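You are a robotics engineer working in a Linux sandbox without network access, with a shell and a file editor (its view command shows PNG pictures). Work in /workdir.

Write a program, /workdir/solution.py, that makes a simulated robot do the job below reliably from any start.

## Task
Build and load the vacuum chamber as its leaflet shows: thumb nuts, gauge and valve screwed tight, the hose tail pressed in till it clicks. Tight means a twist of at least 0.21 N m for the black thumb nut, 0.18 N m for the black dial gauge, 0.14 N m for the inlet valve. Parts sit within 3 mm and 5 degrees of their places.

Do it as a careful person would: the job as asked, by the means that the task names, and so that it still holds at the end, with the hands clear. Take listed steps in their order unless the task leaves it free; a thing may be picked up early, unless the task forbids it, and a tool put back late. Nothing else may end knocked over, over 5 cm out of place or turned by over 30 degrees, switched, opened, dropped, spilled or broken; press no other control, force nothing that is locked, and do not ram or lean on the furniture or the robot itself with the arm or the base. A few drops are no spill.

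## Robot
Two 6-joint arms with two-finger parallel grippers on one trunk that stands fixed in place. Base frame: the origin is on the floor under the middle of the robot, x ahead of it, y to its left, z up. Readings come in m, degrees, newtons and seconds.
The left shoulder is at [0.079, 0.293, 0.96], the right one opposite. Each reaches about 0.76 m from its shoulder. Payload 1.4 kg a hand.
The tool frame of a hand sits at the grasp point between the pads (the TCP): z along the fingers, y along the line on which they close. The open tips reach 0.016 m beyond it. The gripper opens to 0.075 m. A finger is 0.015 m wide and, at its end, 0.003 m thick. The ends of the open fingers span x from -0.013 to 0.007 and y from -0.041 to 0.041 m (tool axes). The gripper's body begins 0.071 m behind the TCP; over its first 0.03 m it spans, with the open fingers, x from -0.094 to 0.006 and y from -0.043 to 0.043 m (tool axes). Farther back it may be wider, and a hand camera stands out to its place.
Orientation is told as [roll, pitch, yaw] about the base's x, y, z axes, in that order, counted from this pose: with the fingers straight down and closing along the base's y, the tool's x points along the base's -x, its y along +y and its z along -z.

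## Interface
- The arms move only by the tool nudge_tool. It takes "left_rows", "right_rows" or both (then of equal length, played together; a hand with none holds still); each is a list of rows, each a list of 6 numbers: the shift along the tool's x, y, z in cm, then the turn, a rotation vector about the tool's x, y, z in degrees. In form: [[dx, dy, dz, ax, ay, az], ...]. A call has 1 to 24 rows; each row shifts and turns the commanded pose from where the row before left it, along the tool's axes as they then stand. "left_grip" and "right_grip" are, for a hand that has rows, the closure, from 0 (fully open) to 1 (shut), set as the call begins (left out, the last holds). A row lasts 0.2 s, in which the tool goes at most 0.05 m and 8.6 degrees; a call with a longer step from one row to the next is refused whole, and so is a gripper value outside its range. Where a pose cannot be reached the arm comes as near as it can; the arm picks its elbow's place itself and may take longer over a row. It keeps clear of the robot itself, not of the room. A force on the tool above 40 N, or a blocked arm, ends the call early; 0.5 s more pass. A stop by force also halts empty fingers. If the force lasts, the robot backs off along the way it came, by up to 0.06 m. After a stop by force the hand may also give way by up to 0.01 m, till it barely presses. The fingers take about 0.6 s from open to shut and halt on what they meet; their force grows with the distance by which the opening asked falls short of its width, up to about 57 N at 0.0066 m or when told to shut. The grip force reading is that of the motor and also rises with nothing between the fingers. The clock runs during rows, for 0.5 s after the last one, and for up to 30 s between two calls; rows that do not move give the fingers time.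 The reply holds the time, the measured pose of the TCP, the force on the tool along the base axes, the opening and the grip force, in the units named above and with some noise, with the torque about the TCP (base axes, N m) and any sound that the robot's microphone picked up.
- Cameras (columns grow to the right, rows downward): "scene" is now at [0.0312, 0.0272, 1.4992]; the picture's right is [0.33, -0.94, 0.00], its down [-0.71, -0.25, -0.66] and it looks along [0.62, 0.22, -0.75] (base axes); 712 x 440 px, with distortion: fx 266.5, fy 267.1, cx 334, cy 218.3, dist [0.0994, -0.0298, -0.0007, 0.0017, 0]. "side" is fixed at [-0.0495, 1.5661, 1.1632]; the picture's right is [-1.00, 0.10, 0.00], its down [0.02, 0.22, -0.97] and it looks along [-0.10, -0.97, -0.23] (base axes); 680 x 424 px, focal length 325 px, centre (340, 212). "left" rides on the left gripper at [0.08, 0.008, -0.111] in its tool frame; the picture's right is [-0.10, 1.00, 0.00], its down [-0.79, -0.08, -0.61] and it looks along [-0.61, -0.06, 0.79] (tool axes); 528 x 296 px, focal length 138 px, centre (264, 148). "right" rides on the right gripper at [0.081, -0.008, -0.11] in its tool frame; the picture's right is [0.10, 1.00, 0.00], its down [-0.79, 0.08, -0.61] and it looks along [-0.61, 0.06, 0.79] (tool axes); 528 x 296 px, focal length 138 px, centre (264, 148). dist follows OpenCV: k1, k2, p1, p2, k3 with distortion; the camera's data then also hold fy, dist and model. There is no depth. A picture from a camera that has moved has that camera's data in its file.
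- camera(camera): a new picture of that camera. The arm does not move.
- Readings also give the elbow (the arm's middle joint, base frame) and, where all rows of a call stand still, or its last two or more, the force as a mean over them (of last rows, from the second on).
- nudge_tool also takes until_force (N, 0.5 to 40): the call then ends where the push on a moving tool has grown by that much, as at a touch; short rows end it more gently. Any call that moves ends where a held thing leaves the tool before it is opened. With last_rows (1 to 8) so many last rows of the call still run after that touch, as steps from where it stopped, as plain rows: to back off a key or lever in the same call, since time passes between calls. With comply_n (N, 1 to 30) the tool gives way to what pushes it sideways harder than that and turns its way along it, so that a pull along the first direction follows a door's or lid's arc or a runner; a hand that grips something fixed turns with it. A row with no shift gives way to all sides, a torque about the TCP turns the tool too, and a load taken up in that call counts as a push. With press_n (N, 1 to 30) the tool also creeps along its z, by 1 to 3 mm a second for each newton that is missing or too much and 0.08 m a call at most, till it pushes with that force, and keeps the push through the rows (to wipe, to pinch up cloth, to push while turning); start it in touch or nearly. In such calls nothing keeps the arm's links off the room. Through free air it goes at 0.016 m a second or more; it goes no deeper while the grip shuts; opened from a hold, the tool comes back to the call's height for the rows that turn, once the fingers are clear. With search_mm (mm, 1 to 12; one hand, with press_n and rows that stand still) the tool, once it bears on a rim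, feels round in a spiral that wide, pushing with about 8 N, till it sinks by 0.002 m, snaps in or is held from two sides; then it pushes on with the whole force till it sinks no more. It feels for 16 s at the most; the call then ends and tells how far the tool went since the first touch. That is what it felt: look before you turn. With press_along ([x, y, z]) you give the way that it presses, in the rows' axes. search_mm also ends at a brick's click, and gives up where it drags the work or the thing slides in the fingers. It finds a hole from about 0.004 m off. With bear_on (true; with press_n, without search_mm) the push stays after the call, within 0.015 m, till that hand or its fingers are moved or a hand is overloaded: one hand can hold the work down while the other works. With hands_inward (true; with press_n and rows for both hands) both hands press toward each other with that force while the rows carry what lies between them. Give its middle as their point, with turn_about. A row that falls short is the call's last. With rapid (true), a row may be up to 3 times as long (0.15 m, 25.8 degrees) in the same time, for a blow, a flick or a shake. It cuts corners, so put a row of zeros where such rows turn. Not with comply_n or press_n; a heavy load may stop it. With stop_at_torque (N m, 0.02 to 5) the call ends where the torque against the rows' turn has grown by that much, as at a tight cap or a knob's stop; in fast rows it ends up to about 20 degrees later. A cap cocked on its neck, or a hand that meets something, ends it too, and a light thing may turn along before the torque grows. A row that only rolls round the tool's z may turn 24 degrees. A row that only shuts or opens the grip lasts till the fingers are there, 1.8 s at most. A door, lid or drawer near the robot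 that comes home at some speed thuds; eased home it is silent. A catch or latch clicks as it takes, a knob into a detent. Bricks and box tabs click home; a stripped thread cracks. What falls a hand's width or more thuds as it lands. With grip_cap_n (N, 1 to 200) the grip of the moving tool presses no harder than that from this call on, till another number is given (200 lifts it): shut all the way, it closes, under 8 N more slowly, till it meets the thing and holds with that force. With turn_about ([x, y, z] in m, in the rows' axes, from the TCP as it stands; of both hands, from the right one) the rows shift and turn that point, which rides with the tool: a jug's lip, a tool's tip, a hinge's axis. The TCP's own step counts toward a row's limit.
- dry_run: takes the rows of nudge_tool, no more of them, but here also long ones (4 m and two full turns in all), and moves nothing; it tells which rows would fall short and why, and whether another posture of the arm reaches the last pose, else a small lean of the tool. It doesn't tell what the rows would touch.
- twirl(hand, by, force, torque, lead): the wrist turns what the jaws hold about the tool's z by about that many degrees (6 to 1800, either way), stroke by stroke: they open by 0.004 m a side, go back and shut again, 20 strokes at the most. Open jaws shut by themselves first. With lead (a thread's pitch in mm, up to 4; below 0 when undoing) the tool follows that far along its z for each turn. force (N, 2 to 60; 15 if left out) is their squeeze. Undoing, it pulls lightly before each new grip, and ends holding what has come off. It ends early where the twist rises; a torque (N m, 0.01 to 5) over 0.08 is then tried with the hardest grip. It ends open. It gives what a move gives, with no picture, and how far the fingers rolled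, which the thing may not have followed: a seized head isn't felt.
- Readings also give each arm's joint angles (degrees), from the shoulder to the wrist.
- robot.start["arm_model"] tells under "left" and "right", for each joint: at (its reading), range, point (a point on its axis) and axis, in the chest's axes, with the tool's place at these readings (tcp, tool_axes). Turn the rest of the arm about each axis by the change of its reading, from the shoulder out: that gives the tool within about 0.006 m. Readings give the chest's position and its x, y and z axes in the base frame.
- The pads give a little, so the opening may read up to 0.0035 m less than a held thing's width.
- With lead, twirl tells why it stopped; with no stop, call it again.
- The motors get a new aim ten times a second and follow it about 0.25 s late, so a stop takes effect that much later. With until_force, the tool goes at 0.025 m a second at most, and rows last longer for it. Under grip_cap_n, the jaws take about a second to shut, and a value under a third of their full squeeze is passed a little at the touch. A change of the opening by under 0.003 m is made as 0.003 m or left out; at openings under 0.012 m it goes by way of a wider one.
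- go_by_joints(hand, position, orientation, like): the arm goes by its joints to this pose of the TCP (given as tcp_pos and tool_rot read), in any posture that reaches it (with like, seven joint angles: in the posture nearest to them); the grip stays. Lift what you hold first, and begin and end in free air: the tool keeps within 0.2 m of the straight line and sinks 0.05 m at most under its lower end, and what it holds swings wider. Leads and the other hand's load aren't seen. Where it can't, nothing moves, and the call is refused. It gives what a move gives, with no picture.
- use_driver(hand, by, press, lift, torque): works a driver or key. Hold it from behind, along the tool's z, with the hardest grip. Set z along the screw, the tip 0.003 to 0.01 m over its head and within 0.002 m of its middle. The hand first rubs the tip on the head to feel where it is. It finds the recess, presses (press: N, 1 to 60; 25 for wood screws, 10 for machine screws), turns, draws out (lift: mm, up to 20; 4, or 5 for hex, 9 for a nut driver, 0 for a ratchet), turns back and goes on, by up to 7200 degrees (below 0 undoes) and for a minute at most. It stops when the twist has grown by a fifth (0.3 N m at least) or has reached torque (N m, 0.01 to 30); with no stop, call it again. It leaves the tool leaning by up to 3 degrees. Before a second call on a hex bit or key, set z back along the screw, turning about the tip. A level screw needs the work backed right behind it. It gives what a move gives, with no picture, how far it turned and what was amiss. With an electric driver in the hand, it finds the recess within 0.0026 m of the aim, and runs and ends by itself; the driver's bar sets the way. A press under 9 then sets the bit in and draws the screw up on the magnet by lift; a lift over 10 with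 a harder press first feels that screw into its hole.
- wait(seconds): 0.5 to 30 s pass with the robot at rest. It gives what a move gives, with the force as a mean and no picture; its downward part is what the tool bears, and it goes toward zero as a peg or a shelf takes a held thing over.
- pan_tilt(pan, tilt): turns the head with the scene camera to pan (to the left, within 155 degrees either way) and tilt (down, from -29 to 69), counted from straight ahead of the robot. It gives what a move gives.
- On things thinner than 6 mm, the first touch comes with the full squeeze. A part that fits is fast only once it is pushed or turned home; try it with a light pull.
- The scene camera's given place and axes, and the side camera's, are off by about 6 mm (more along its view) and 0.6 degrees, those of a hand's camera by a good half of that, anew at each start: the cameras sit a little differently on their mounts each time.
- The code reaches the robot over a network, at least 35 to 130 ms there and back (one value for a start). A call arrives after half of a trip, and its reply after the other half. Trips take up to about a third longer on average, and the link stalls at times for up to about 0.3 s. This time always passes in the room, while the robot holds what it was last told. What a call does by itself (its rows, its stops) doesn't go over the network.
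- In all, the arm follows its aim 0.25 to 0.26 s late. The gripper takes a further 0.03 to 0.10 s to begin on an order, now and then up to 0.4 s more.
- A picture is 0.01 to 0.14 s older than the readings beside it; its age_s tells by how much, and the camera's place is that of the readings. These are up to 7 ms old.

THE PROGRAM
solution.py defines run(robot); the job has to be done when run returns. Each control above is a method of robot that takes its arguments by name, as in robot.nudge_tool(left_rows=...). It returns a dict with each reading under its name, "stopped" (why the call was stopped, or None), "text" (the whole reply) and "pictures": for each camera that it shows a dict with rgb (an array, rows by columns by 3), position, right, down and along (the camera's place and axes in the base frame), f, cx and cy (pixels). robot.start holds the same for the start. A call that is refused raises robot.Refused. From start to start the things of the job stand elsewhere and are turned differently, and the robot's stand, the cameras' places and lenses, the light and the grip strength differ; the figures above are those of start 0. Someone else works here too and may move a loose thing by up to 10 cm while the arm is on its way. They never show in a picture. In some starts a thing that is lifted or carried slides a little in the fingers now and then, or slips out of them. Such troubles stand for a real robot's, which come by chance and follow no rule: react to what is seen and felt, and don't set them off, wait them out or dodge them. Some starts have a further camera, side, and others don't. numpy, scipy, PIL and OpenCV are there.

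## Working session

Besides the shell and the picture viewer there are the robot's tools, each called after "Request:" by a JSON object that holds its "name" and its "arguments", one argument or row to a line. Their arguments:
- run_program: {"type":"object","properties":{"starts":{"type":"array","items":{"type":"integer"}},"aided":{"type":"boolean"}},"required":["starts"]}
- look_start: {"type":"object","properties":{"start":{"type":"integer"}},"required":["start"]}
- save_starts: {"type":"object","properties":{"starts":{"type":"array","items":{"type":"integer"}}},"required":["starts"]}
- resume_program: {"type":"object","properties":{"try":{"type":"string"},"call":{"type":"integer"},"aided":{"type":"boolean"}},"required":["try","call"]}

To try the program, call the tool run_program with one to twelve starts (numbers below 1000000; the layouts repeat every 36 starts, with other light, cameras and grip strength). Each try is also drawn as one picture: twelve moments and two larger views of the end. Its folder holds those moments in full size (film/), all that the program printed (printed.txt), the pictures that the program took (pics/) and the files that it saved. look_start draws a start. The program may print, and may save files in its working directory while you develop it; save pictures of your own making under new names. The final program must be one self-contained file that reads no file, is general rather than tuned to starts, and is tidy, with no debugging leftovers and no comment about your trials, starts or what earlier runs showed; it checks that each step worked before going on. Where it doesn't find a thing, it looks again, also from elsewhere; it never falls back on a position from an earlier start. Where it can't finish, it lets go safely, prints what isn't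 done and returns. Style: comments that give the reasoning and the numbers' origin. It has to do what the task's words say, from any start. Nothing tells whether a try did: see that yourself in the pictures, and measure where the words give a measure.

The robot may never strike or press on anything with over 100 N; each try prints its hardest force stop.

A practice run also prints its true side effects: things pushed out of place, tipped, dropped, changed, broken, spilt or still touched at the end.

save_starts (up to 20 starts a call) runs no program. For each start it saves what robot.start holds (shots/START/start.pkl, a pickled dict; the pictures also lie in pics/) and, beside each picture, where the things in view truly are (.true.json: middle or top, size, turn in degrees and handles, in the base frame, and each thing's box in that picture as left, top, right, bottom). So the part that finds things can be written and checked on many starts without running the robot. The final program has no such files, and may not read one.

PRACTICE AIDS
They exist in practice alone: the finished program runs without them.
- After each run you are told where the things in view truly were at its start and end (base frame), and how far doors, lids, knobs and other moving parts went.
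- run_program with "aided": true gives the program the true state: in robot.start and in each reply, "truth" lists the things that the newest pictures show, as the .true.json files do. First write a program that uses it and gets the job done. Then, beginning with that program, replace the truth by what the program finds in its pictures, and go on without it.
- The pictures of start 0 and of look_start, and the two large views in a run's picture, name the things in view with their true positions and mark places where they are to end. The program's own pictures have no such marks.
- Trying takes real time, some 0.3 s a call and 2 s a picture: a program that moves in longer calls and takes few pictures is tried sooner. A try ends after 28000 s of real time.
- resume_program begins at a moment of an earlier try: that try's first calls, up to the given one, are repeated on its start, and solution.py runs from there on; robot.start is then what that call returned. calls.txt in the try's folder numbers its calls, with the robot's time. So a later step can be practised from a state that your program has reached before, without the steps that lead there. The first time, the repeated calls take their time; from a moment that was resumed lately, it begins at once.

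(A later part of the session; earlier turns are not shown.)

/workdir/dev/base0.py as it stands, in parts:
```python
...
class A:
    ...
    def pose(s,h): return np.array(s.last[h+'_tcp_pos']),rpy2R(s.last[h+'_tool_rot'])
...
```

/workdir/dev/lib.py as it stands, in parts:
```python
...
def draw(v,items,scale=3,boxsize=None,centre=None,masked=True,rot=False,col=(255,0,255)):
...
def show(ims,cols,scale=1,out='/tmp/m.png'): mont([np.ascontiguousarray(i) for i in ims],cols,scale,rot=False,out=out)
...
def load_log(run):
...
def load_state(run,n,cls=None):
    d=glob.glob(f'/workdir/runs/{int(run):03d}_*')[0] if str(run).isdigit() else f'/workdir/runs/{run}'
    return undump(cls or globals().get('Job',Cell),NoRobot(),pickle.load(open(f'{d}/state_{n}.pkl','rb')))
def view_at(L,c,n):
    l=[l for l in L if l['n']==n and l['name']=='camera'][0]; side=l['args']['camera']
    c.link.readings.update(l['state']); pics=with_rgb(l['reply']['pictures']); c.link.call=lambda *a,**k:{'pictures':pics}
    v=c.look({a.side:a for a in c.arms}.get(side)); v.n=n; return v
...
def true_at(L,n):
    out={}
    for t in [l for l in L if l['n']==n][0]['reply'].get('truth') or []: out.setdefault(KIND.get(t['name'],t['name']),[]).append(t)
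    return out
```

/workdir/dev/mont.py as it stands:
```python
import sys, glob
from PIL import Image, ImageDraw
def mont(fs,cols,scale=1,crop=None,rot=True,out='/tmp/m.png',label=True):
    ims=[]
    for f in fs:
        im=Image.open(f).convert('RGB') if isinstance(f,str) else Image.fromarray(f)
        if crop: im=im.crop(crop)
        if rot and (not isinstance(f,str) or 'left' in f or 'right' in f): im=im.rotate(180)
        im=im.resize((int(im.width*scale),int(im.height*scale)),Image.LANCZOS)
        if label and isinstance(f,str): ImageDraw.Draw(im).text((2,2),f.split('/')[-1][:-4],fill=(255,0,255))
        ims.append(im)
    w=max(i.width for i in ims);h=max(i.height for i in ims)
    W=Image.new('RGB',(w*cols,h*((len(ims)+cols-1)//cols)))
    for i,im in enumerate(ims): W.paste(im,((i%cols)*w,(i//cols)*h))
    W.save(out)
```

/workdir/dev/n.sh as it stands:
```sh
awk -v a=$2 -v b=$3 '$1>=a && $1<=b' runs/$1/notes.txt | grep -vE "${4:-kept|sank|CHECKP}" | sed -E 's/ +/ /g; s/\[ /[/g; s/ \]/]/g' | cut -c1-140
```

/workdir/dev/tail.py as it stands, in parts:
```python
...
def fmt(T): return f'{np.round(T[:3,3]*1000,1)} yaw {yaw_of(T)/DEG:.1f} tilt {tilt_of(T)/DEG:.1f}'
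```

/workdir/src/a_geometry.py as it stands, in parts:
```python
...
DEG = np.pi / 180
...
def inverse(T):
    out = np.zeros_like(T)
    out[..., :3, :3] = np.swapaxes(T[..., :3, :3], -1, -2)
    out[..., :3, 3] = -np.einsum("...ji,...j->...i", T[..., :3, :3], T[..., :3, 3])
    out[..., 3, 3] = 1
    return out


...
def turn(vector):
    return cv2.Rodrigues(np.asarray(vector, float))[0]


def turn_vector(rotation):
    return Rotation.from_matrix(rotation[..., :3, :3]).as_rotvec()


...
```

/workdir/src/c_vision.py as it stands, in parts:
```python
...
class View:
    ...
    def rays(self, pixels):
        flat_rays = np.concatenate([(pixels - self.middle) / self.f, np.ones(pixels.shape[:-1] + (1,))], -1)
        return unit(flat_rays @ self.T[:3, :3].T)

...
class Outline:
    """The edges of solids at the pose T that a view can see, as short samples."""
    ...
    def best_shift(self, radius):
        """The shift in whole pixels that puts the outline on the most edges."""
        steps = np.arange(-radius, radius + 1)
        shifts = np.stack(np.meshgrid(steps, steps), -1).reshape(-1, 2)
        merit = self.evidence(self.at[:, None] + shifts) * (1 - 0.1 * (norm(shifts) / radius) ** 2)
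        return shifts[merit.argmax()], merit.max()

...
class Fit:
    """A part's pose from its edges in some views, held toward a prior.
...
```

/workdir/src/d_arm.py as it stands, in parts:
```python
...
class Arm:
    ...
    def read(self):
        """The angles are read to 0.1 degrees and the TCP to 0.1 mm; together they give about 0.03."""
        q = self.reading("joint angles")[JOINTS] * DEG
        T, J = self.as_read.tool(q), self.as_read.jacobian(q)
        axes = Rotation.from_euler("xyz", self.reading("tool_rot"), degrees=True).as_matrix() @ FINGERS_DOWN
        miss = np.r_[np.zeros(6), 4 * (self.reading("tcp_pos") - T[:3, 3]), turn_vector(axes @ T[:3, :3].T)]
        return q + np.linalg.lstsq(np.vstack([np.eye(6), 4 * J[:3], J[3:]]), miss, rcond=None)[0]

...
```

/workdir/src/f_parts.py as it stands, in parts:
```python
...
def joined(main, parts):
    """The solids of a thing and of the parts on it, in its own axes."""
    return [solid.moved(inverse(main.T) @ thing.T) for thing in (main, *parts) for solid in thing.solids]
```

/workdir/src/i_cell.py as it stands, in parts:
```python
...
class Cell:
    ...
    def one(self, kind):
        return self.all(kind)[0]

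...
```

```bash
cd /workdir && bash dev/n.sh 038_start16 56 140 "kept|sank|CHECKP" | head -80; python dev/tr.py 038_start16 56 260 base . x | cut -c1-60 | grep bas | head -20;  bash dev/n.sh 038_start16 227 262 "kept|sank|CHECKP" | head -40
```

```text
 59 DRAG left 13.96 47.00 [-80.87 -9.95 -0.15] [35.45 28.62 29.74]
 62 sight base [0.09 -2.41 0.24] -0.08 0.74 0.69
 64 sight base [-0.15 -0.68 0.18] 0.11 0.61 0.58
 69 at grasp [-0.69 -0.46 -0.81] [-0.62 0.13 -0.76]
 70 opening 4.40 60.1
 71 pull [-12.95 -1.1 -0.02 0. 0. 0.] [-5.47 0.33 3.82] -0.11 4.20
 72 pull [-14.32 -1.02 -0.02 0. 0. -0.01] [-0.77 -1.33 4.17] 0.14 4.20
 73 pull [-14.51 -1.35 -0.02 0. 0. 0.] [-2.3 -2.5 4.19] 0.05 4.00
 74 pull [-15.09 -1.98 -0.02 0. 0. 0.01] [-1.24 -2.45 3.71] 0.06 3.80
 75 pull [-15.4 -2.59 -0.02 0. 0. 0.01] [-0.89 -2.05 3.33] -0.09 3.60
 76 pull [-15.62 -3.1 -0.02 0. 0. 0.] [-0.31 -1.37 2.88] -0.00 3.60
 81 sight base [10.57 1.03 0.19] 2.80 0.69 0.67
 86 BASE [410.1 62.6 740.2] yaw -86.8 tilt 0.1 [408.5 65.5 742.5] yaw -86.9 tilt 0.6 0.73
 86 PLAN black gasket left 2.02 30.00 11.30
 88 sight black gasket [1.37 0.98 -0.42] -0.00 0.94 0.76
 90 sight black gasket [0.07 -0.01 -0.6] -0.00 0.90 0.82
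 92 at grasp [0.8 0.23 0.45] [0.42 -0.39 -0.24]
 93 opening 10.10 31.1
 95 held [2.96 0.13 0.01] [-0.4 0.12 0.33] 0.95 0.26 0.73 10.10
 99 watch 3.10 False [-184.28 -135.99 93.95]
 102 anchor left [0.64 -2.53 0.25] [-0.23 0.31 -0.13] 0.90 0.60
 102 held [-0.3 -0.06 -0.03] [-0.08 -0.16 -0.03] 0.85 0.80 0.74 10.10
 106 anchor left [1.63 -2.87 -0.18] [-0.14 0.35 0.13] 0.69 0.62
 106 anchor right [2.73 2.08 0.84] [0.45 0.13 -0.01] 0.74 0.63
 106 held [-0.22 -0.12 -0.31] [-0.15 -0.06 -0.04] 0.91 0.90 0.70 10.10
 106 miss [1.39 -0.27] -0.01 askew 0.13 above 14.26
 111 anchor left [1.35 -4.31 0.04] [0.5 0.42 -0.12] 0.78 0.63
 111 anchor right [3.07 2.62 0.93] [0.45 0.06 0.18] 0.74 0.63
 111 held [-0.11 -0.01 0.15] [0.12 -0.1 -0.] 0.85 0.85 0.67 10.10
 111 miss [-0.05 -1.51] 0.00 askew 0.69 above 4.80
 119 anchor left [0.66 -2.4 0.41] [-0.16 0.2 -0.16] 0.91 0.69
 119 anchor right [2.71 2.21 0.91] [0.47 0.18 0.06] 0.80 0.69
 119 SITS black gasket [-0.05 0.29 0.34] [0.07 -0.11 -0.] 0.68 0.47
 119 PLAN cradle left 3.12 30.00 30.00
 121 sight cradle [-9.24 19.1 0.18] -0.74 0.40 0.94
 123 sight cradle [-1.39 2.65 0.21] -0.55 0.43 0.91
 126 at grasp [0.18 0.66 -0.59] [0.92 0.32 0.7]
 127 opening 29.00 15.7
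 129 held [1.66 -0.12 0.31] [-0.07 -0.01 0.09] 0.48 0.24 0.66 29.00
 130 watch 2.57 True [-183.45 -139.48 94.22]
 131 anchor left [0.55 -3.41 -0.05] [-0.24 0.34 0.29] 0.73 0.62
 131 held [0.21 0.01 -0.71] [0.02 1.22 0.12] 0.53 0.47 0.66 29.00
 134 anchor left [0.85 -3.04 -0.01] [-0.32 0.33 0.42] 0.76 0.60
 134 anchor right [1.24 1.33 1.65] [0.34 0.54 -0.17] 0.79 0.62
 134 held [1.34 -0.01 -2.29] [-0.09 2.79 0.32] 0.50 0.33 0.67 29.00
 134 miss [-1.86 0.13] -0.12 askew 2.73 above 11.06
 139 anchor left [1.49 -2.53 0.03] [-0.3 0.31 0.47] 0.73 0.50
 139 anchor right [2.69 2.03 0.81] [0.45 0.14 -0.16] 0.79 0.59
 139 held [-1.08 -0.11 1.19] [0.19 0.58 -0.15] 0.37 0.26 0.65 29.10
 139 miss [0.93 -2.28] 0.09 askew 0.47 above 4.49
56 bas(480,70 z0 y-90 t0) | 
62  | sight base [0.09 -2.41 0.24] -0.08 0.74 0.69
64  | sight base [-0.15 -0.68 0.18] 0.11 0.61 0.58
71 bas(479,70 z0 y-90 t0) | pull [-12.95 -1.1 -0.02 0. 0. 0.
72 bas(463,70 z0 y-89 t0) | pull [-14.32 -1.02 -0.02 0. 0. -
73 bas(451,70 z0 y-88 t0) | pull [-14.51 -1.35 -0.02 0. 0. 0
74 bas(437,68 z0 y-88 t0) | pull [-15.09 -1.98 -0.02 0. 0. 0
75 bas(424,67 z0 y-87 t0) | pull [-15.4 -2.59 -0.02 0. 0. 0.
76 bas(410,65 z0 y-87 t0) | pull [-15.62 -3.1 -0.02 0. 0. 0.
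81  | sight base [10.57 1.03 0.19] 2.80 0.69 0.67
 227 sight cradle [-0.45 -0.37 2.23] -0.88 0.33 0.91
 227 FAILED the cradle is not where it was
 232 watch 4.99 False [-4.48 100.38 111.74]
 234 watch 4.63 False [-87.27 -72.17 112.83]
 237 inspected cradle [409.46 260.52 740.] 0.95 [380.5 258.9 747.1] yaw 2.5 tilt 10.6
 237 PLAN cradle left 2.69 30.00 30.00
 239 sight cradle [0.11 -0.06 -0.5] -0.11 0.96 0.91
 241 sight cradle [-0.5 -0.56 -0.8] -0.08 0.82 0.91
 242 at grasp [0.11 0.28 0.18] [0.09 0.28 0.14]
 243 opening 29.30 16.5
 245 held [0.78 0.09 -0.68] [-0.04 0.45 0.06] 0.79 0.72 0.69 29.30
 247 watch 2.56 False [-169.33 -96.77 94.36]
 250 anchor left [0.69 -2.8 0.01] [-0.11 0.31 0.42] 0.82 0.64
 250 held [-0.6 -0.07 0.18] [0.11 -0.01 0.08] 0.85 0.86 0.69 29.10
 253 anchor left [0.8 -3.23 -0.03] [-0.26 0.3 0.45] 0.78 0.57
 253 anchor right [0.66 2.54 2.29] [0.32 0.18 0.04] 0.79 0.48
 253 held [0.4 0.11 -0.01] [0.33 -0.25 0.29] 0.92 0.87 0.69 29.10
 253 miss [0.28 -0.93] -0.50 askew 0.27 above 12.02
 258 anchor left [1.37 -2.16 -0.29] [-0.2 0.33 0.59] 0.81 0.55
 258 anchor right [0.68 2.49 2.19] [0.28 0.18 0.02] 0.76 0.47
 258 held [-0.09 0.01 0.] [-0.13 0.01 0.06] 0.90 0.91 0.69 29.10
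 258 miss [1.21 0.72] -0.17 askew 0.62 above 5.79
 262 under 6.55 at [0.04 0.09 0.09] [-0.67 0.69]
```

```bash
cd /workdir && python dev/tr.py 038_start16 1 130 cradle . x | cut -c1-40 | grep cra\( | head; python dev/mv.py '038*' | tail; cat > dev/sm.py <<'E'
import sys,re,glob,collections,numpy as np
D=collections.defaultdict(list)
for f in sorted(sum((glob.glob(f'/workdir/runs/{g}/notes.txt') for g in sys.argv[2:]),[])):
    for l in open(f):
        m=re.match(r' *(\d+) +'+sys.argv[1]+r' ([a-z ]+) \[(.*)\].* ([\d.]+) ([\d.]+)$',l)
        if m and float(m[5])>0.2: D[m[2]].append((float(m[4]),f.split('/')[-2].replace('_start','/')+':'+m[1]))
for k,v in D.items():
    v.sort(); print(k,len(v),np.percentile([a for a,_ in v],[10,50,90]).round(2),' '.join(f'{a:.2f}@{b}' for a,b in v[:5]))
E
python dev/sm.py sight '037*' '038*'; echo; python dev/sm.py SITS '037*' '038*'
```

```text
1 cra(-50,148 z0 y-65 t0) | 
71 cra(-49,148 z0 y-65 t0) | pull [-12.9
72 cra(-33,148 z0 y-65 t0) | pull [-14.3
73 cra(-21,148 z0 y-65 t0) | pull [-14.5
74 cra(-7,150 z0 y-65 t0) | pull [-15.09
75 cra(6,151 z0 y-65 t0) | pull [-15.4 -
76 cra(20,153 z0 y-65 t0) | pull [-15.62
120 cra(-10,216 z0 y-66 t0) | 
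128 cra(-9,216 z25 y-66 t0) | 
130 cra(-4,50 z53 y-87 t0) | watch 2.57 
038_start11  798  798 nut [70. 43.] hands [602. 708.]->[583. 759.] | 792 CHECKPOINT done tail
038_start12  1001  150 tube [-63.  62.] hands [538. 302.]->[206. 323.] | 149 watch 4.53 False
038_start14  1185
038_start16  420  120 cradle [-30.  63.] hands [200. 253.]->[ 75. 283.] | 119 PLAN cradle left
038_start2  855
038_start4  333  314 nut [-35. -38.] hands [107. 942.]->[ 69. 902.] | 313 watch 5.63 False
038_start9  727
base 47 [0.49 0.69 0.86] 0.28@037/10:94 0.41@037/15:81 0.42@037/8:91 0.45@037/17:88 0.45@038/9:98
black gasket 32 [0.83 0.93 0.97] 0.69@038/14:182 0.78@038/14:184 0.79@038/2:109 0.83@038/4:81 0.83@038/9:107
cradle 32 [0.47 0.9  0.99] 0.33@038/16:227 0.40@038/16:121 0.42@038/16:225 0.43@038/16:123 0.82@037/7:149
blank 78 [0.77 0.84 0.91] 0.47@038/14:290 0.70@038/11:285 0.70@038/2:376 0.72@037/10:328 0.75@037/17:157
sinker 46 [0.68 0.85 0.94] 0.33@037/17:340 0.38@037/17:338 0.62@038/2:420 0.65@038/14:41 0.66@038/2:418
tube 23 [0.16 0.63 0.73] 0.06@037/15:382 0.10@037/15:345 0.11@038/12:512 0.37@038/2:458 0.39@038/2:456
red gasket 20 [0.97 0.98 0.99] 0.89@038/2:491 0.96@038/14:478 0.97@037/10:501 0.97@038/14:480 0.97@038/2:493
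lid 24 [0.74 0.9  0.95] 0.73@038/11:442 0.73@038/11:444 0.73@038/14:538 0.78@038/14:536 0.81@038/2:530
washer 20 [0.76 0.85 0.9 ] 0.70@038/2:631 0.71@038/9:471 0.76@038/14:1070 0.78@037/10:620 0.78@037/7:628
nut 44 [0.86 0.92 0.99] 0.57@038/12:763 0.62@038/11:574 0.65@038/12:765 0.85@038/2:665 0.86@038/2:62
ring 34 [0.71 0.9  0.95] 0.71@037/1:562 0.71@037/1:587 0.71@037/1:589 0.71@038/11:609 0.71@038/11:647
valve 16 [0.54 0.65 0.78] 0.46@037/7:741 0.52@037/7:743 0.57@037/17:674 0.58@037/1:617 0.61@037/0:810
gauge 16 [0.79 0.87 0.91] 0.79@037/0:894 0.79@038/11:715 0.79@038/11:717 0.80@038/2:789 0.82@038/12:913
tail 18 [0.71 0.88 0.93] 0.67@037/17:770 0.71@037/17:768 0.71@037/1:691 0.75@037/1:693 0.75@037/7:953

black gasket 15 [0.58 0.67 0.72] 0.37@038/14:150 0.58@037/7:145 0.59@038/11:152 0.65@038/4:118 0.67@037/10:183
cradle 14 [0.73 0.88 0.91] 0.69@038/11:202 0.73@037/17:152 0.74@038/14:269 0.77@038/9:194 0.80@037/10:230
blank 37 [0.76 0.87 0.94] 0.40@038/16:332 0.67@038/2:374 0.73@038/2:416 0.75@038/4:185 0.77@038/12:210
sinker 11 [0.71 0.83 0.88] 0.68@038/2:454 0.71@037/15:342 0.77@037/10:456 0.77@037/7:471 0.78@038/14:442
tube 10 [0.28 0.37 0.44] 0.27@038/14:475 0.28@038/12:595 0.33@037/1:430 0.35@038/9:393 0.37@037/10:497
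red gasket 10 [0.8  0.87 0.98] 0.79@038/12:626 0.80@037/0:660 0.85@038/14:534 0.86@038/2:528 0.87@037/10:532
lid 10 [0.62 0.7  0.83] 0.58@037/7:622 0.63@038/2:625 0.67@037/1:502 0.68@037/0:700 0.68@038/14:1063
nut 9 [0.77 0.78 0.84] 0.77@037/7:686 0.77@038/14:1135 0.77@038/2:689 0.78@037/0:753 0.78@037/1:557
ring 17 [0.53 0.62 0.67] 0.39@038/14:1176 0.48@038/12:870 0.56@037/7:716 0.56@038/12:827 0.57@037/1:612
valve 8 [0.55 0.64 0.74] 0.52@037/1:648 0.56@037/17:711 0.57@037/7:775 0.63@037/0:890 0.64@038/2:785
gauge 7 [0.6  0.66 0.7 ] 0.54@037/7:918 0.64@038/11:751 0.64@038/2:816 0.66@038/9:685 0.69@037/1:686
tail 7 [0.66 0.77 0.79] 0.64@037/7:1079 0.68@038/9:721 0.72@037/1:724 0.77@037/17:802 0.77@038/12:994
```

```bash
cd /workdir && bash dev/n.sh 038_start16 266 400 "kept|sank|CHECKP|anchor" | head -80; python dev/tr.py 038_start16 266 400 blank 'held|under|SITS|down' | cut -c1-50 | grep bla\( | head -30
```

```text
 268 SITS cradle [0.63 0.41 0.83] [-0.03 -0.15 -0.09] 0.92 0.82
 268 PLAN blank right 1.71 30.00 20.00
 271 sight blank [-0.23 -0.11 0.02] 0.00 0.88 0.80
 273 sight blank [-0.1 -0.08 0.01] -0.01 0.91 0.80
 274 at grasp [-0.18 -0.28 -0.53] [-0.15 0.13 0.01]
 275 opening 19.00 60.4
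 278 held [-1.01 -0.12 0.62] [0.09 -1.71 0.13] 0.99 0.85 0.67 19.00
 282 watch 4.08 False [-88.93 137.89 99.23]
 284 target [0.86 0.71 0.08] 0.96 0.61
 284 held [1.93 0.07 -0.81] [-0.06 1.35 -0.16] 0.95 0.95 0.65 19.00
 287 target [0.84 -0.21 0.98] 0.95 0.75
 287 held [2.14 -0.05 1.21] [-0.16 3.02 -0.73] 0.91 0.57 0.77 19.00
 287 miss [2.11 0.08] 0.54 askew 3.09 above 14.28
 290 target [0.85 -0.14 1.03] 0.91 0.79
 290 held [-0.12 -0.05 -0.39] [0.11 -0.32 -0.04] 0.89 0.87 0.77 19.00
 290 miss [1.19 -1.06] 0.02 askew 0.05 above 5.41
 295 under 1.12 at [-0.22 0.02 0.01] [-0.79 -0.27]
 301 target [0.82 -0.17 1.02] 0.94 0.80
 301 held [-0.26 0.06 -0.01] [0.04 -0.08 0.17] 0.90 0.83 0.77 19.00
 301 miss [0.46 0.15] 0.04 askew 0.23 above 6.44
 304 under 1.38 at [0.24 0.14 0.03] [0.26 -0.4]
 309 target [0.85 -0.17 1.04] 0.93 0.80
 309 held [0.27 -0.08 -0.36] [-0.11 0.16 -0.2] 0.89 0.82 0.77 19.00
 309 miss [-0.48 0.13] 0.24 askew 0.47 above 2.65
 312 under 2.10 at [0.1 0.47 0.03] [-0.67 0.13]
 317 target [0.82 -0.08 1.14] 0.91 0.79
 317 held [-0.02 -0.02 -0.08] [-0.03 -0.06 -0.07] 0.90 0.88 0.77 19.00
 317 miss [-0.22 -0.66] 0.28 askew 0.46 above 2.46
 326 under 6.46 at [-0. -0.25 0.04] [-1.83 -2.11]
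 327 down [-1.79 -2.98 -1.29] [-0.25 0.46 -0.15]
 332 SITS blank [0.4 0.39 0.3] [0.52 -1.74 2.08] 0.40 0.78
 334 watch 3.25 False [-47.02 89.25 170.59]
 336 watch 2.63 False [3.6 -92.58 209.35]
 338 inspected blank [407.74 89.46 752.95] 0.70 [406.5 87.5 758.3] yaw -176.5 tilt 0.3
 341 sightings [(np.float64(-0.08), array([432., 201., 740.])), (np.float64(-0.08), array([507., 129., 740.])), (np.float64(-0.08), array([5
 341 watch 3.96 False [-53.14 -29.05 181.96]
 343 watch 2.96 False [80.92 108.14 179.56]
 346 inspected blank [432. 201. 740.] 0.81 [402.5 -302.5 765.6] yaw -47.2 tilt 23.4
 346 FAILED the blank has not stayed in its place
 350 watch 3.92 False [-38.24 109.91 134.75]
 352 watch 4.13 False [5.17 -102.99 131.18]
 354 inspected blank [411.86 -289.82 758.65] 0.51 [400.1 -324.2 759.] yaw 78.4 tilt 0.2
 357 sightings [(np.float64(-0.15), array([405., -294., 759.])), (np.float64(-0.06), array([459., -312., 740.])), (np.float64(-0.04), array(
 357 watch 3.15 False [50.25 110.85 131.56]
 359 watch 3.06 False [4.55 -142.94 132.25]
 362 inspected blank [459. -312. 740.] 0.51 [400.1 -324.2 759.] yaw 78.4 tilt 0.2
 362 watch 5.58 False [1.92 95.8 86.82]
 365 sightings [(np.float64(-0.26), array([429., -297., 759.])), (np.float64(-0.17), array([438., -240., 740.])), (np.float64(-0.15), array(
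 367 watch 4.30 False [-33.12 -57.54 143.13]
 369 watch 3.72 False [66.97 114.19 126.18]
 371 inspected blank [429. -297. 758.65] 0.51 [400.1 -324.2 759.] yaw 78.4 tilt 0.2
 371 watch 2.36 False [12.8 -146.45 130.59]
 374 watch 2.38 False [31.91 112.57 154.72]
 377 inspected blank [438. -240. 740.] 0.55 [425.1 -236.3 749.5] yaw 87.1 tilt 72.3
 377 watch 2.46 False [45.07 127.21 119.56]
 379 watch 2.39 False [45.69 -122.37 142.34]
 382 inspected blank [435. -354. 740.] 0.71 [420.7 -319.4 749.2] yaw -95.3 tilt 89.5
 382 FAILED neither hand can take the blank
 384 watch 4.29 False [-7.29 -109.06 121.36]
 386 watch 3.85 False [-15.87 82.22 152.71]
 388 inspected blank [419.15 -359.1 758.65] 0.67 [400.9 -378.5 758.1] yaw -0.9 tilt 0.9
 391 sightings [(np.float64(-0.12), array([405., -297., 759.])), (np.float64(-0.06), array([459., -315., 740.])), (np.float64(-0.03), array(
 391 watch 4.33 False [14.12 -86.91 157.51]
 394 watch 4.11 False [5.85 95.69 122.27]
 396 inspected blank [405. -297. 758.65] 0.87 [421.6 -318.6 748.6] yaw -95.3 tilt 89.0
 396 FAILED neither hand can take the blank
 399 watch 3.75 False [-54.52 35.83 170.34]
268 bla(-6,-352 z5 y-93 t0) bla(-9,-397 z5 y-93 t0
278 bla(-5,-353 z33 y-92 t1) | held [-1.01 -0.12 0
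284 bla(-4,24 z121 y3 t3) | held [1.93 0.07 -0.81]
287 bla(-1,29 z45 y3 t2) | held [2.14 -0.05 1.21] 
290 bla(-1,26 z37 y4 t1) | held [-0.12 -0.05 -0.39
295 bla(-2,24 z31 y4 t0) | under 1.12 at [-0.22 0.
301 bla(0,25 z38 y4 t1) | held [-0.26 0.06 -0.01] 
304 bla(-1,24 z31 y4 t1) | under 1.38 at [0.24 0.1
309 bla(0,25 z34 y4 t1) | held [0.27 -0.08 -0.36] 
312 bla(-2,24 z31 y4 t0) | under 2.10 at [0.1 0.47
317 bla(-1,25 z34 y4 t1) | held [-0.02 -0.02 -0.08
326 bla(-3,23 z26 y4 t0) | under 6.46 at [-0. -0.2
327 bla(-3,22 z17 y4 t0) | down [-1.79 -2.98 -1.29
332 bla(-3,23 z17 y4 t0) | SITS blank [0.4 0.39 0.
```

```bash
cd /workdir && bash dev/n.sh 038_start14 120 200 "kept|sank|CHECKP|anchor" | head -50; python dev/tr.py 038_start14 120 230 'black gasket' 'held|under|SITS|down|FAIL' | cut -c1-50 | grep bla\( | head; bash dev/n.sh 038_start14 269 325 "kept|sank|CHECKP" | head -50;  python dev/tr.py 038_start14 269 330 'blank' 'held|under|SITS|down|FAIL|grasp|sight' | cut -c1-100 | grep bla\( | head
```

```text
 121 at grasp [-0.38 -0.95 -1.45] [0.13 0.41 0.18]
 122 opening 10.80 17.1
 124 held [0.38 0.22 -0.54] [0.67 -0.08 -0.03] 0.98 0.68 0.78 10.80
 128 watch 2.27 False [113.33 -239.46 115.36]
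 131 held [0.21 -0.16 0.16] [-0.03 0.05 -0.03] 0.76 0.66 0.78 10.80
 135 held [0.01 -0.34 0.43] [0.01 -0.1 0.] 0.46 0.40 0.68 10.80
 135 miss [1.19 1.6] -0.03 askew 0.19 above 13.91
 139 held [-1.09 -0.65 1.24] [-0.4 0.46 0.08] 0.52 0.45 0.68 10.80
 139 miss [1.68 -1.13] 0.00 askew 0.65 above 6.39
 150 SITS black gasket [1.81 -0.27 3.84] [1.73 0.35 -0.01] 0.37 0.56
 152 watch 3.81 False [25.98 54.79 201.51]
 154 watch 2.72 False [-158.65 28.62 149.03]
 156 inspected black gasket [433.4 109.57 753.09] 0.66 [435.1 106. 762.7] yaw -134.4 tilt 7.8
 159 sightings [(np.float64(-0.1), array([450., 93., 753.])), (np.float64(-0.05), array([450., 177., 753.])), (np.float64(-0.04), array([414
 159 watch 3.63 False [22.68 118.81 160.69]
 162 watch 2.67 False [-158.56 -56.54 199.45]
 164 inspected black gasket [450. 93. 753.09] 0.70 [436.5 106.8 761.4] yaw 41.0 tilt 7.0
 164 FAILED the black gasket has not stayed in its place
 167 watch 3.14 False [93.36 97.28 165.81]
 170 watch 3.25 False [-114.64 59.8 150.87]
 172 inspected black gasket [436.57 106.62 753.09] 0.72 [436.9 107.3 761.2] yaw 41.6 tilt 7.2
 175 sightings [(np.float64(-0.1), array([450., 93., 753.])), (np.float64(-0.05), array([450., 177., 753.])), (np.float64(-0.04), array([414
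 175 watch 3.29 False [-29.11 81.87 236.56]
 178 watch 2.63 False [-139.91 -82.49 157.05]
 180 inspected black gasket [450. 93. 753.09] 0.76 [436.5 106.9 760.5] yaw 40.3 tilt 6.6
 180 PLAN black gasket left 2.49 42.00 11.30
 182 sight black gasket [0.62 0.9 0.23] -1.55 0.69 0.50
 184 sight black gasket [-0.35 -0.49 0.2] -0.04 0.78 0.44
 185 at grasp [0.24 0.22 0.79] [-0.03 0.07 0.15]
 186 opening 14.60 18.0
 188 held [0.1 -0.1 -2.38] [-0.18 0.87 -0.01] 0.22 0.10 0.61 10.60
 188 no way left 0.02
 188 no way left 0.02
 188 no way left 0.01
 188 FAILED no clear way for the left arm
124 bla(-82,353 z38 y-95 t0) | held [0.38 0.22 -0.
131 bla(-3,1 z171 y157 t1) | held [0.21 -0.16 0.16
135 bla(4,-6 z37 y157 t2) | held [0.01 -0.34 0.43]
139 bla(2,-2 z29 y158 t1) | held [-1.09 -0.65 1.24
150 bla(3,-2 z12 y158 t7) | SITS black gasket [1.8
188 bla(6,1 z31 y159 t7) | held [0.1 -0.1 -2.38] [
216 bla(180,64 z23 y-131 t0) | held [-1.8 0.33 -3.
220 bla(-2,-2 z176 y-149 t1) | held [-0.33 -0.2 0.
224 bla(6,-4 z38 y-148 t2) | held [0.22 0.52 -1.54
 269 anchor left [0.25 -0.37 0.55] [-0.25 0.68 -0.15] 0.75 0.63
 269 anchor right [-0.26 1.97 0.22] [0.04 0.04 0.41] 0.67 0.54
 269 SITS cradle [-0.75 0.58 1.03] [0.57 -0.99 -0.54] 0.74 0.81
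 269 PLAN blank left 2.01 36.00 20.00
 274 anchor left [-0.45 -1.62 -1.18] [-0.17 0.65 -0.91] 0.30 0.58
 274 FAILED the tray is not where it was
 278 watch 1.80 False [64.46 -216.13 190.13]
 281 watch 1.49 False [-96.65 189.61 208.8]
 284 inspected tray [409.97 -145.86 740.] 0.81 [376.8 -143.5 742.3] yaw -90.1 tilt 1.7
 284 PLAN blank left 2.09 36.00 20.00
 288 anchor left [4.8 3.09 7.06] [-0.67 -0.19 0.] 0.54 0.54
 288 sight blank [-0.12 -8.31 -0.] 0.00 0.92 0.75
 290 anchor left [6.36 2.79 7.81] [-0.73 0.35 -0.28] 0.48 0.50
 290 sight blank [2.95 -0.46 0.] 0.20 0.47 0.80
 295 at grasp [-2.73 0.88 -2.78] [1.69 -4.05 0.29]
 296 opening 19.20 49.4
 299 SLID
 299 held [0.03 1.67 -1.98] [0.69 15.88 -0.74] 0.49 0.09 0.58 19.20
 301 watch 4.16 False [49.86 -166.22 78.15]
 304 anchor left [1.23 1.17 -0.52] [-0.2 0.13 0.19] 0.81 0.40
 304 target [0.56 0.23 0.19] 1.00 0.25
 304 held [2.74 -0.12 0.14] [0.7 -0.83 -0.03] 0.71 0.51 0.58 19.20
 307 anchor left [0.64 0.47 0.17] [-0.35 0.61 -0.02] 0.65 0.65
 307 anchor right [0.97 1.31 0.07] [0.98 0.66 -0.43] 0.72 0.60
 307 target [-0.93 0.62 0.9] 0.94 0.82
 307 SLID
 307 held [-1.66 -0.03 -5.39] [0.34 -16.08 1.06] 0.71 0.34 0.76 19.20
 307 miss [-18.61 -0.44] -1.43 askew 16.89 above 9.39
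 312 anchor left [0.46 0.38 -0.] [-0.2 0.23 -0.04] 0.70 0.69
 312 anchor right [1. 1.35 0.08] [1.01 0.64 -0.43] 0.69 0.61
 312 target [-0.69 0.44 1.01] 0.96 0.73
 312 held [-1. -0.2 0.2] [0.53 -0.16 0.45] 0.81 0.39 0.59 19.20
 312 miss [1.07 0.09] -0.68 askew 0.20 above -2.83
 317 anchor left [0.38 0.44 -0.07] [-0.18 0.28 -0.13] 0.71 0.67
 317 anchor right [0.98 1.34 0.08] [0.99 0.65 -0.44] 0.71 0.60
 317 target [-0.71 0.47 0.99] 0.95 0.72
 317 held [0.12 0.02 2.43] [-0.04 -0.06 -0.15] 0.83 0.81 0.65 19.20
 317 miss [1.67 0.1] 0.57 askew 0.45 above 0.59
 325 under 4.96 at [0.18 0.22 -0.] [-1.38 1.72]
269 bla(10,-289 z5 y-90 t0) bla(10,-334 z5 y-90 t0) bla(10,-379 z5 y-90 t0) | SITS cradle [-0.75 0.5
288 bla(9,-289 z5 y-90 t1) | sight blank [-0.12 -8.31 -0.] 0.00 0.92 0.75
290 bla(14,-294 z5 y-90 t10) | sight blank [2.95 -0.46 0.] 0.20 0.47 0.80
295 bla(10,-289 z5 y-89 t0) | at grasp [-2.73 0.88 -2.78] [1.69 -4.05 0.29]
299 bla(9,-288 z28 y-89 t4) bla(15,-334 z5 y-89 t0) bla(16,-379 z5 y-89 t0) | held [0.03 1.67 -1.98]
304 bla(24,-3 z119 y3 t17) | held [2.74 -0.12 0.14] [0.7 -0.83 -0.03] 0.71 0.51 0.58 19.20
307 bla(30,-2 z46 y4 t17) | held [-1.66 -0.03 -5.39] [0.34 -16.08 1.06] 0.71 0.34 0.76 19.20
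312 bla(22,1 z37 y2 t2) | held [-1. -0.2 0.2] [0.53 -0.16 0.45] 0.81 0.39 0.59 19.20
317 bla(22,1 z38 y1 t2) | held [0.12 0.02 2.43] [-0.04 -0.06 -0.15] 0.83 0.81 0.65 19.20
325 bla(22,1 z33 y2 t3) | under 4.96 at [0.18 0.22 -0.] [-1.38 1.72]
```

```bash
cd /workdir && ls runs/038_start14/*.pkl | tr '\n' ' ' | sed 's/runs.038_start14.//g'; rm -f /tmp/m.png; python - <<'E'
exec(open('/workdir/dev/lib.py').read())
run='038_start14'; L=load_log(run)
c=load_state(run,269); tray=c.one('tray'); print(fmt(tray.T)); print([ (t['centre'],t['yaw']) for t in true_at(L,269)['washer']])
ims=[]
for n in (274,288):
    v=view_at(L,c,n); parts=[t for t in c.things if t.on_tray]
    ims.append(draw(v,[(joined(tray,parts),tray.T)],3,rot=True))
show(ims,1)
E
```

```text
log.pkl snaps.pkl state_1000.pkl state_1063.pkl state_1081.pkl state_1084.pkl state_1103.pkl state_1113.pkl state_1116.pkl state_1135.pkl state_1150.pkl state_1155.pkl state_1182.pkl state_124.pkl state_133.pkl state_164.pkl state_188.pkl state_216.pkl state_222.pkl state_237.pkl state_247.pkl state_252.pkl state_269.pkl state_274.pkl state_299.pkl state_305.pkl state_331.pkl state_341.pkl state_349.pkl state_373.pkl state_384.pkl state_389.pkl state_408.pkl state_419.pkl state_427.pkl state_442.pkl state_451.pkl state_460.pkl state_475.pkl state_501.pkl state_506.pkl state_534.pkl state_545.pkl state_552.pkl state_799.pkl state_806.pkl state_973.pkl state_996.pkl [ 376.  -142.9  740.8] yaw -89.8 tilt 0.0
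[([0.374, -0.03, 0.767], -90.0), ([0.374, -0.086, 0.767], -90.0), ([0.375, -0.142, 0.767], -90.0)]
```

View /tmp/m.png

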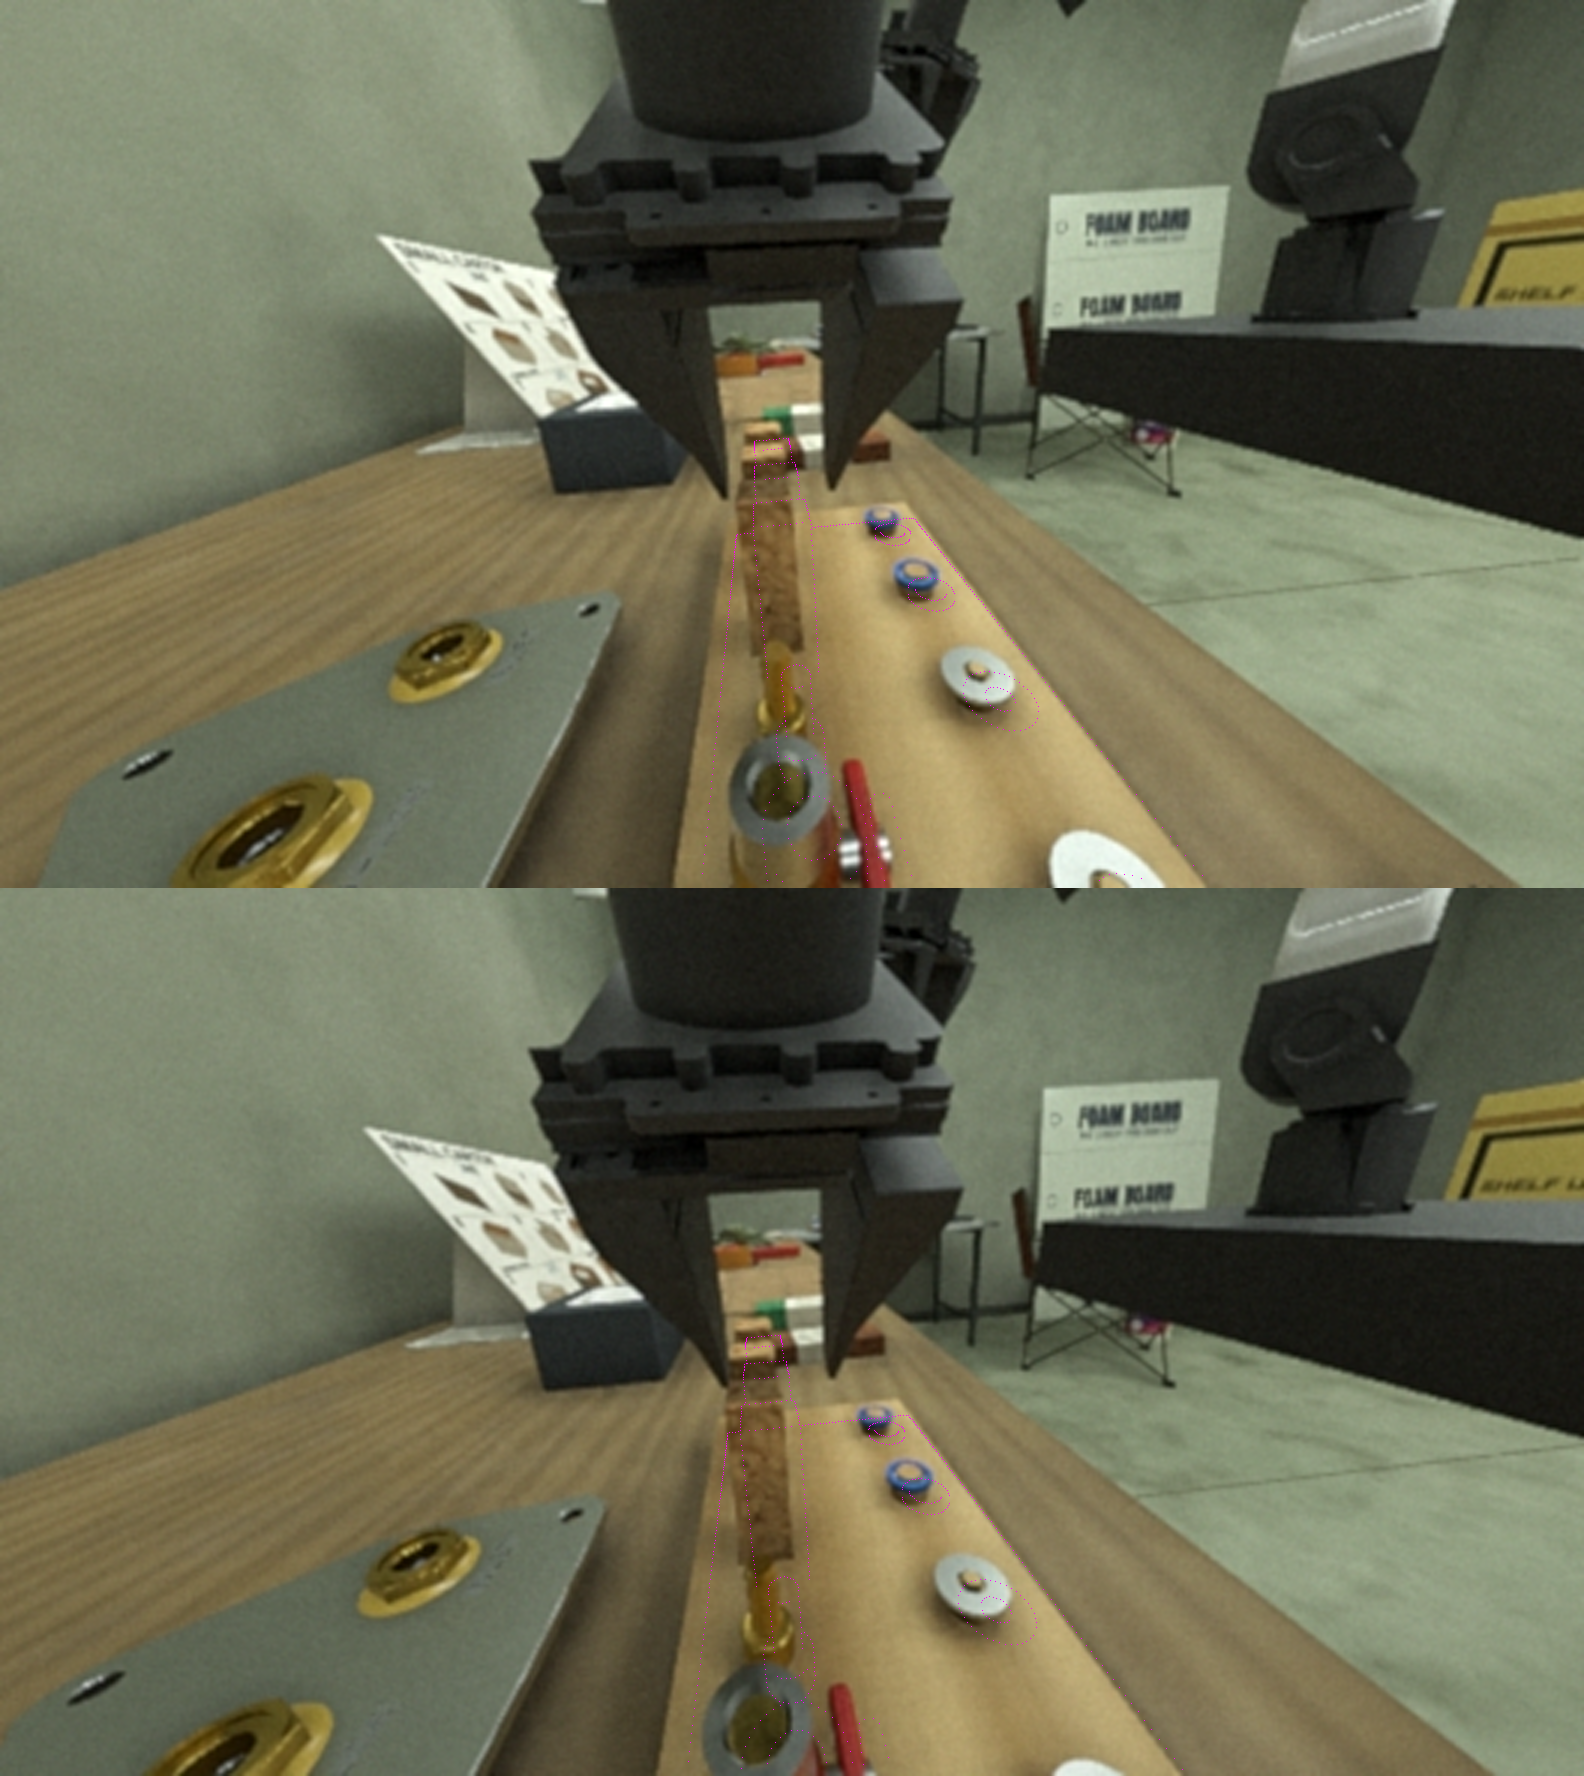

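```bash
cd /workdir && python - <<'E'
exec(open('/workdir/dev/lib.py').read())
run='038_start14'; L=load_log(run)
c=load_state(run,269); tray=c.one('tray'); parts=[t for t in c.things if t.on_tray]
for a in c.arms: print(a.side,a.offsets/DEG,a.chain.root*1000)
for n in (274,288,290):
    v=view_at(L,c,n); print(n,v.read/DEG)
    S=joined(tray,parts); o=Outline(v,S,tray.T); sh,m=o.best_shift(12); print(sh,m)
    mid=o.at.mean(0); r=np.cross(*v.rays(np.array([mid,mid+sh]))); C=pose(at=v.T[:3,3]); st=C@pose(turn(r))@inverse(C)@tray.T
    for spread in [(5,5,2,.4,.4,1.5),(5,5,5,1,1,1.5),(20,20,20,5,5,5)]:
        f=Fit([v],S,tray.T,spread,(),(5,4,3,2,1.5,1.5),st); print('  ',(f.T-tray.T)[:3,3]*1000,turn_vector(f.T@inverse(tray.T))/DEG,f.match)
E
bash dev/n.sh 038_start14 534 800 "kept|sank|CHECKP|anchor|miss" | head -70; python dev/tr.py 038_start14 534 1063 'lid' 'under|SITS|down|FAIL|grasp' | cut -c1-100 | grep lid\( | head -40
```

```text
left [-0.14  0.43  0.2   4.29  0.45 -0.1 ] [ 81.2  300.1  962.53]
right [-0.17  0.57  0.14  2.98  0.36 -0.68] [  74.73 -300.24  963.28]
274 [ 49.1   64.89  38.11  42.91  67.1  -34.88]
[5 6] 5.229774878604066
   [ 5.31 -5.15  7.07] [-1.12  0.28 -0.18] 0.8149340847029604
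   [ 5.31 -5.19  7.09] [-1.16  0.28 -0.18] 0.8216881680046803
   [ 5.31 -5.21  7.09] [-1.17  0.29 -0.18] 0.8252594662026627
288 [ 49.71  65.08  37.31  43.12  66.91 -34.6 ]
[5 6] 5.256097664634584
   [ 5.71 -4.51  7.28] [-1.14  0.03 -0.21] 0.7688440019003916
   [ 5.72 -4.54  7.29] [-1.19  0.02 -0.21] 0.7777717779745154
   [ 5.72 -4.56  7.28] [-1.2   0.02 -0.21] 0.7825059665677032
290 [ 49.77  68.66  31.2   43.23  66.96 -35.  ]
[6 7] 4.109964121843149
   [ 7.1  -6.47  7.82] [-1.11  0.09 -0.38] 0.7192420257981
   [ 7.11 -6.54  7.81] [-1.16  0.08 -0.39] 0.7222109844933615
   [ 7.11 -6.55  7.81] [-1.17  0.08 -0.39] 0.7253112164925021
 534 SITS red gasket [-2.38 0.56 0.59] [-0.14 0.58 0.] 0.85 0.93
 534 PLAN lid right 3.45 42.00 26.00
 536 sight lid [1.7 1.3 0.35] -0.05 0.78 0.85
 538 sight lid [0.34 -2.44 0.22] -0.26 0.73 0.93
 541 at grasp [0.56 -0.15 0.8] [-2.1 -0.44 0.19]
 542 opening 26.60 50.0
 545 held [0.59 0.13 0.3] [0.31 -0.89 0.07] 0.65 0.51 0.86 26.40
 548 watch 3.11 False [-21.54 237.49 62.11]
 551 held [-0.04 -0.12 -0.31] [-0.13 -0.14 0.13] 0.71 0.38 0.86 26.40
 554 held [0.01 0.17 -0.03] [-0.27 -0.27 -0.55] 0.61 0.56 0.87 26.40
 563 held [-0.28 -0.31 0.29] [0.48 0.13 0.9] 0.59 0.44 0.86 26.40
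 570 held [0.11 0.04 0.29] [-0.16 -0.42 -0.37] 0.51 0.46 0.86 26.40
 581 held [-0.09 0.09 -0.55] [-0.17 0.43 0.11] 0.55 0.48 0.86 26.40
 594 held [-0.04 -0.02 -0.21] [-0.05 -0.66 -0.14] 0.43 0.28 0.86 26.40
 600 held [0.03 0.01 0.16] [-0.18 -0.01 0.06] 0.44 0.43 0.87 26.40
 604 held [-0.11 0.08 -0.08] [-0.03 0.13 0.1] 0.64 0.62 0.86 26.40
 607 under -2.98 at [-0.21 -0.07 -0.05] [8.06 9.15]
 612 held [0.01 -0.03 0.76] [0.22 -0.19 0.01] 0.48 0.26 0.86 26.40
 616 held [0.02 -0.06 0.06] [-0.02 -0.14 -0.16] 0.46 0.45 0.86 26.40
 628 under -0.32 at [0.1 -0.04 -0.15] [5.78 7.51]
 631 held [-0.05 0.02 0.11] [-0.35 0.11 0.17] 0.57 0.53 0.87 26.40
 639 held [-0.01 0.07 -0.33] [-0.09 0.2 0.] 0.46 0.45 0.86 26.40
 650 under -1.20 at [-1.04 -1.04 -0.02] [-0.89 -1.2]
 654 held [0.02 -0.09 0.46] [0.3 -0.7 0.22] 0.50 0.37 0.86 26.40
 663 under 0.71 at [0.28 1.31 0.15] [4.35 7.58]
 667 held [-0.07 0.05 -0.26] [-0.24 -0.03 -0.23] 0.57 0.50 0.86 26.40
 676 held [0.1 -0.03 0.25] [0.17 -0.21 0.19] 0.54 0.53 0.86 26.40
 690 held [0.06 0.03 -0.32] [-0.17 0.24 -0.2] 0.57 0.53 0.86 26.40
 700 under -0.92 at [1.36 3.02 0.46] [8.99 11.32]
 703 held [0. -0.04 -0.12] [0.58 0.25 0.05] 0.45 0.24 0.86 26.40
 716 held [-0.04 -0.01 0.4] [-0. 0.09 0.3] 0.55 0.49 0.86 26.60
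 732 under -0.38 at [0.08 -0.02 0.06] [-0.18 0.16]
 738 held [0.06 0.05 -0.32] [-0.48 0.43 -0.27] 0.56 0.46 0.86 26.40
 754 under 1.36 at [-1.87 -1.36 0.18] [0.23 0.52]
 760 held [0.06 0.07 0.14] [0.05 0.01 -0.05] 0.46 0.45 0.86 26.40
 765 held [-0.1 -0.22 0.48] [0.31 -0.5 0.24] 0.51 0.39 0.86 26.40
 770 under -0.14 at [-0.83 -0.06 0.24] [0.5 2.48]
 774 held [0.03 0.16 -0.45] [-0.22 0.07 -0.05] 0.44 0.38 0.86 26.40
 783 held [-0.11 0.07 -0.4] [-0.03 0.46 0.24] 0.54 0.53 0.86 26.40
 787 held [0.06 0. 0.22] [-0.64 0.5 -0.43] 0.65 0.37 0.86 26.40
 796 under -0.26 at [-0.2 0.59 0.1] [3.32 6.02]
 799 FAILED the lid does not go into its seat
534 lid(159,-262 z12 y-90 t0) | SITS red gasket [-2.38 0.56 0.59] [-0.14 0.58 0.] 0.85 0.93
607 lid(6,-6 z160 y-177 t0) | under -2.98 at [-0.21 -0.07 -0.05] [8.06 9.15]
628 lid(3,-4 z160 y-177 t1) | under -0.32 at [0.1 -0.04 -0.15] [5.78 7.51]
650 lid(-3,-12 z162 y-177 t1) | under -1.20 at [-1.04 -1.04 -0.02] [-0.89 -1.2]
663 lid(1,-4 z160 y-177 t0) | under 0.71 at [0.28 1.31 0.15] [4.35 7.58]
700 lid(3,-4 z160 y-177 t0) | under -0.92 at [1.36 3.02 0.46] [8.99 11.32]
732 lid(-2,-11 z160 y-177 t1) | under -0.38 at [0.08 -0.02 0.06] [-0.18 0.16]
754 lid(-1,-10 z160 y-177 t0) | under 1.36 at [-1.87 -1.36 0.18] [0.23 0.52]
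770 lid(-2,-8 z161 y-177 t0) | under -0.14 at [-0.83 -0.06 0.24] [0.5 2.48]
796 lid(4,-8 z160 y-177 t0) | under -0.26 at [-0.2 0.59 0.1] [3.32 6.02]
799 lid(2,-13 z161 y-177 t1) | FAILED the lid does not go into its seat
855 lid(2,-14 z160 y-178 t1) | under -1.40 at [0.41 -0.75 -0.16] [0.74 -1.31]
876 lid(1,-13 z158 y-177 t1) | under 1.41 at [-0.36 0.26 0.14] [-0.04 -0.09]
886 lid(2,-10 z159 y-177 t2) | under -0.56 at [-0.22 -0.01 -0.05] [1.01 3.26]
906 lid(0,-12 z155 y-178 t1) | under 3.94 at [0.37 0.75 -0.04] [-0.41 0.26]
921 lid(-1,-11 z159 y-177 t1) | under -0.39 at [-0.93 0.27 0.16] [-1.72 1.61]
934 lid(0,-13 z158 y-177 t2) | under 0.25 at [-0.06 -0.35 -0.02] [0.34 -0.04]
944 lid(2,-11 z159 y-177 t2) | under -1.57 at [0.51 0.04 -0.14] [1.14 2.48]
953 lid(1,-11 z159 y-178 t1) | under -0.69 at [-1.01 0.41 0.06] [0.69 1.37]
967 lid(0,-13 z159 y-177 t1) | under -0.84 at [-0.74 -0.31 0.2] [-1.12 -0.16]
973 lid(4,-14 z171 y-178 t2) | FAILED the lid does not go into its seat
992 lid(171,-264 z12 y-150 t0) | at grasp [-0.23 -0.04 0.59] [0.17 0.31 0.04]
1017 lid(1,-13 z160 y-178 t1) | under -1.44 at [0.47 0.39 -0.14] [0.85 0.28]
1032 lid(1,-14 z155 y-178 t1) | under 4.17 at [-0.52 -0.35 0.21] [-0.22 -1.27]
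1049 lid(1,-14 z159 y-177 t1) | under 1.12 at [0.45 -0.17 0.11] [-1.33 0.23]
1057 lid(0,-13 z152 y-178 t1) | under 5.78 at [-0.19 0.4 -0.09] [-0.13 -0.75]
1058 lid(0,-13 z131 y-178 t0) | down [-2.45 1.53 -1.01] [-0.27 0.08 0.22]
```

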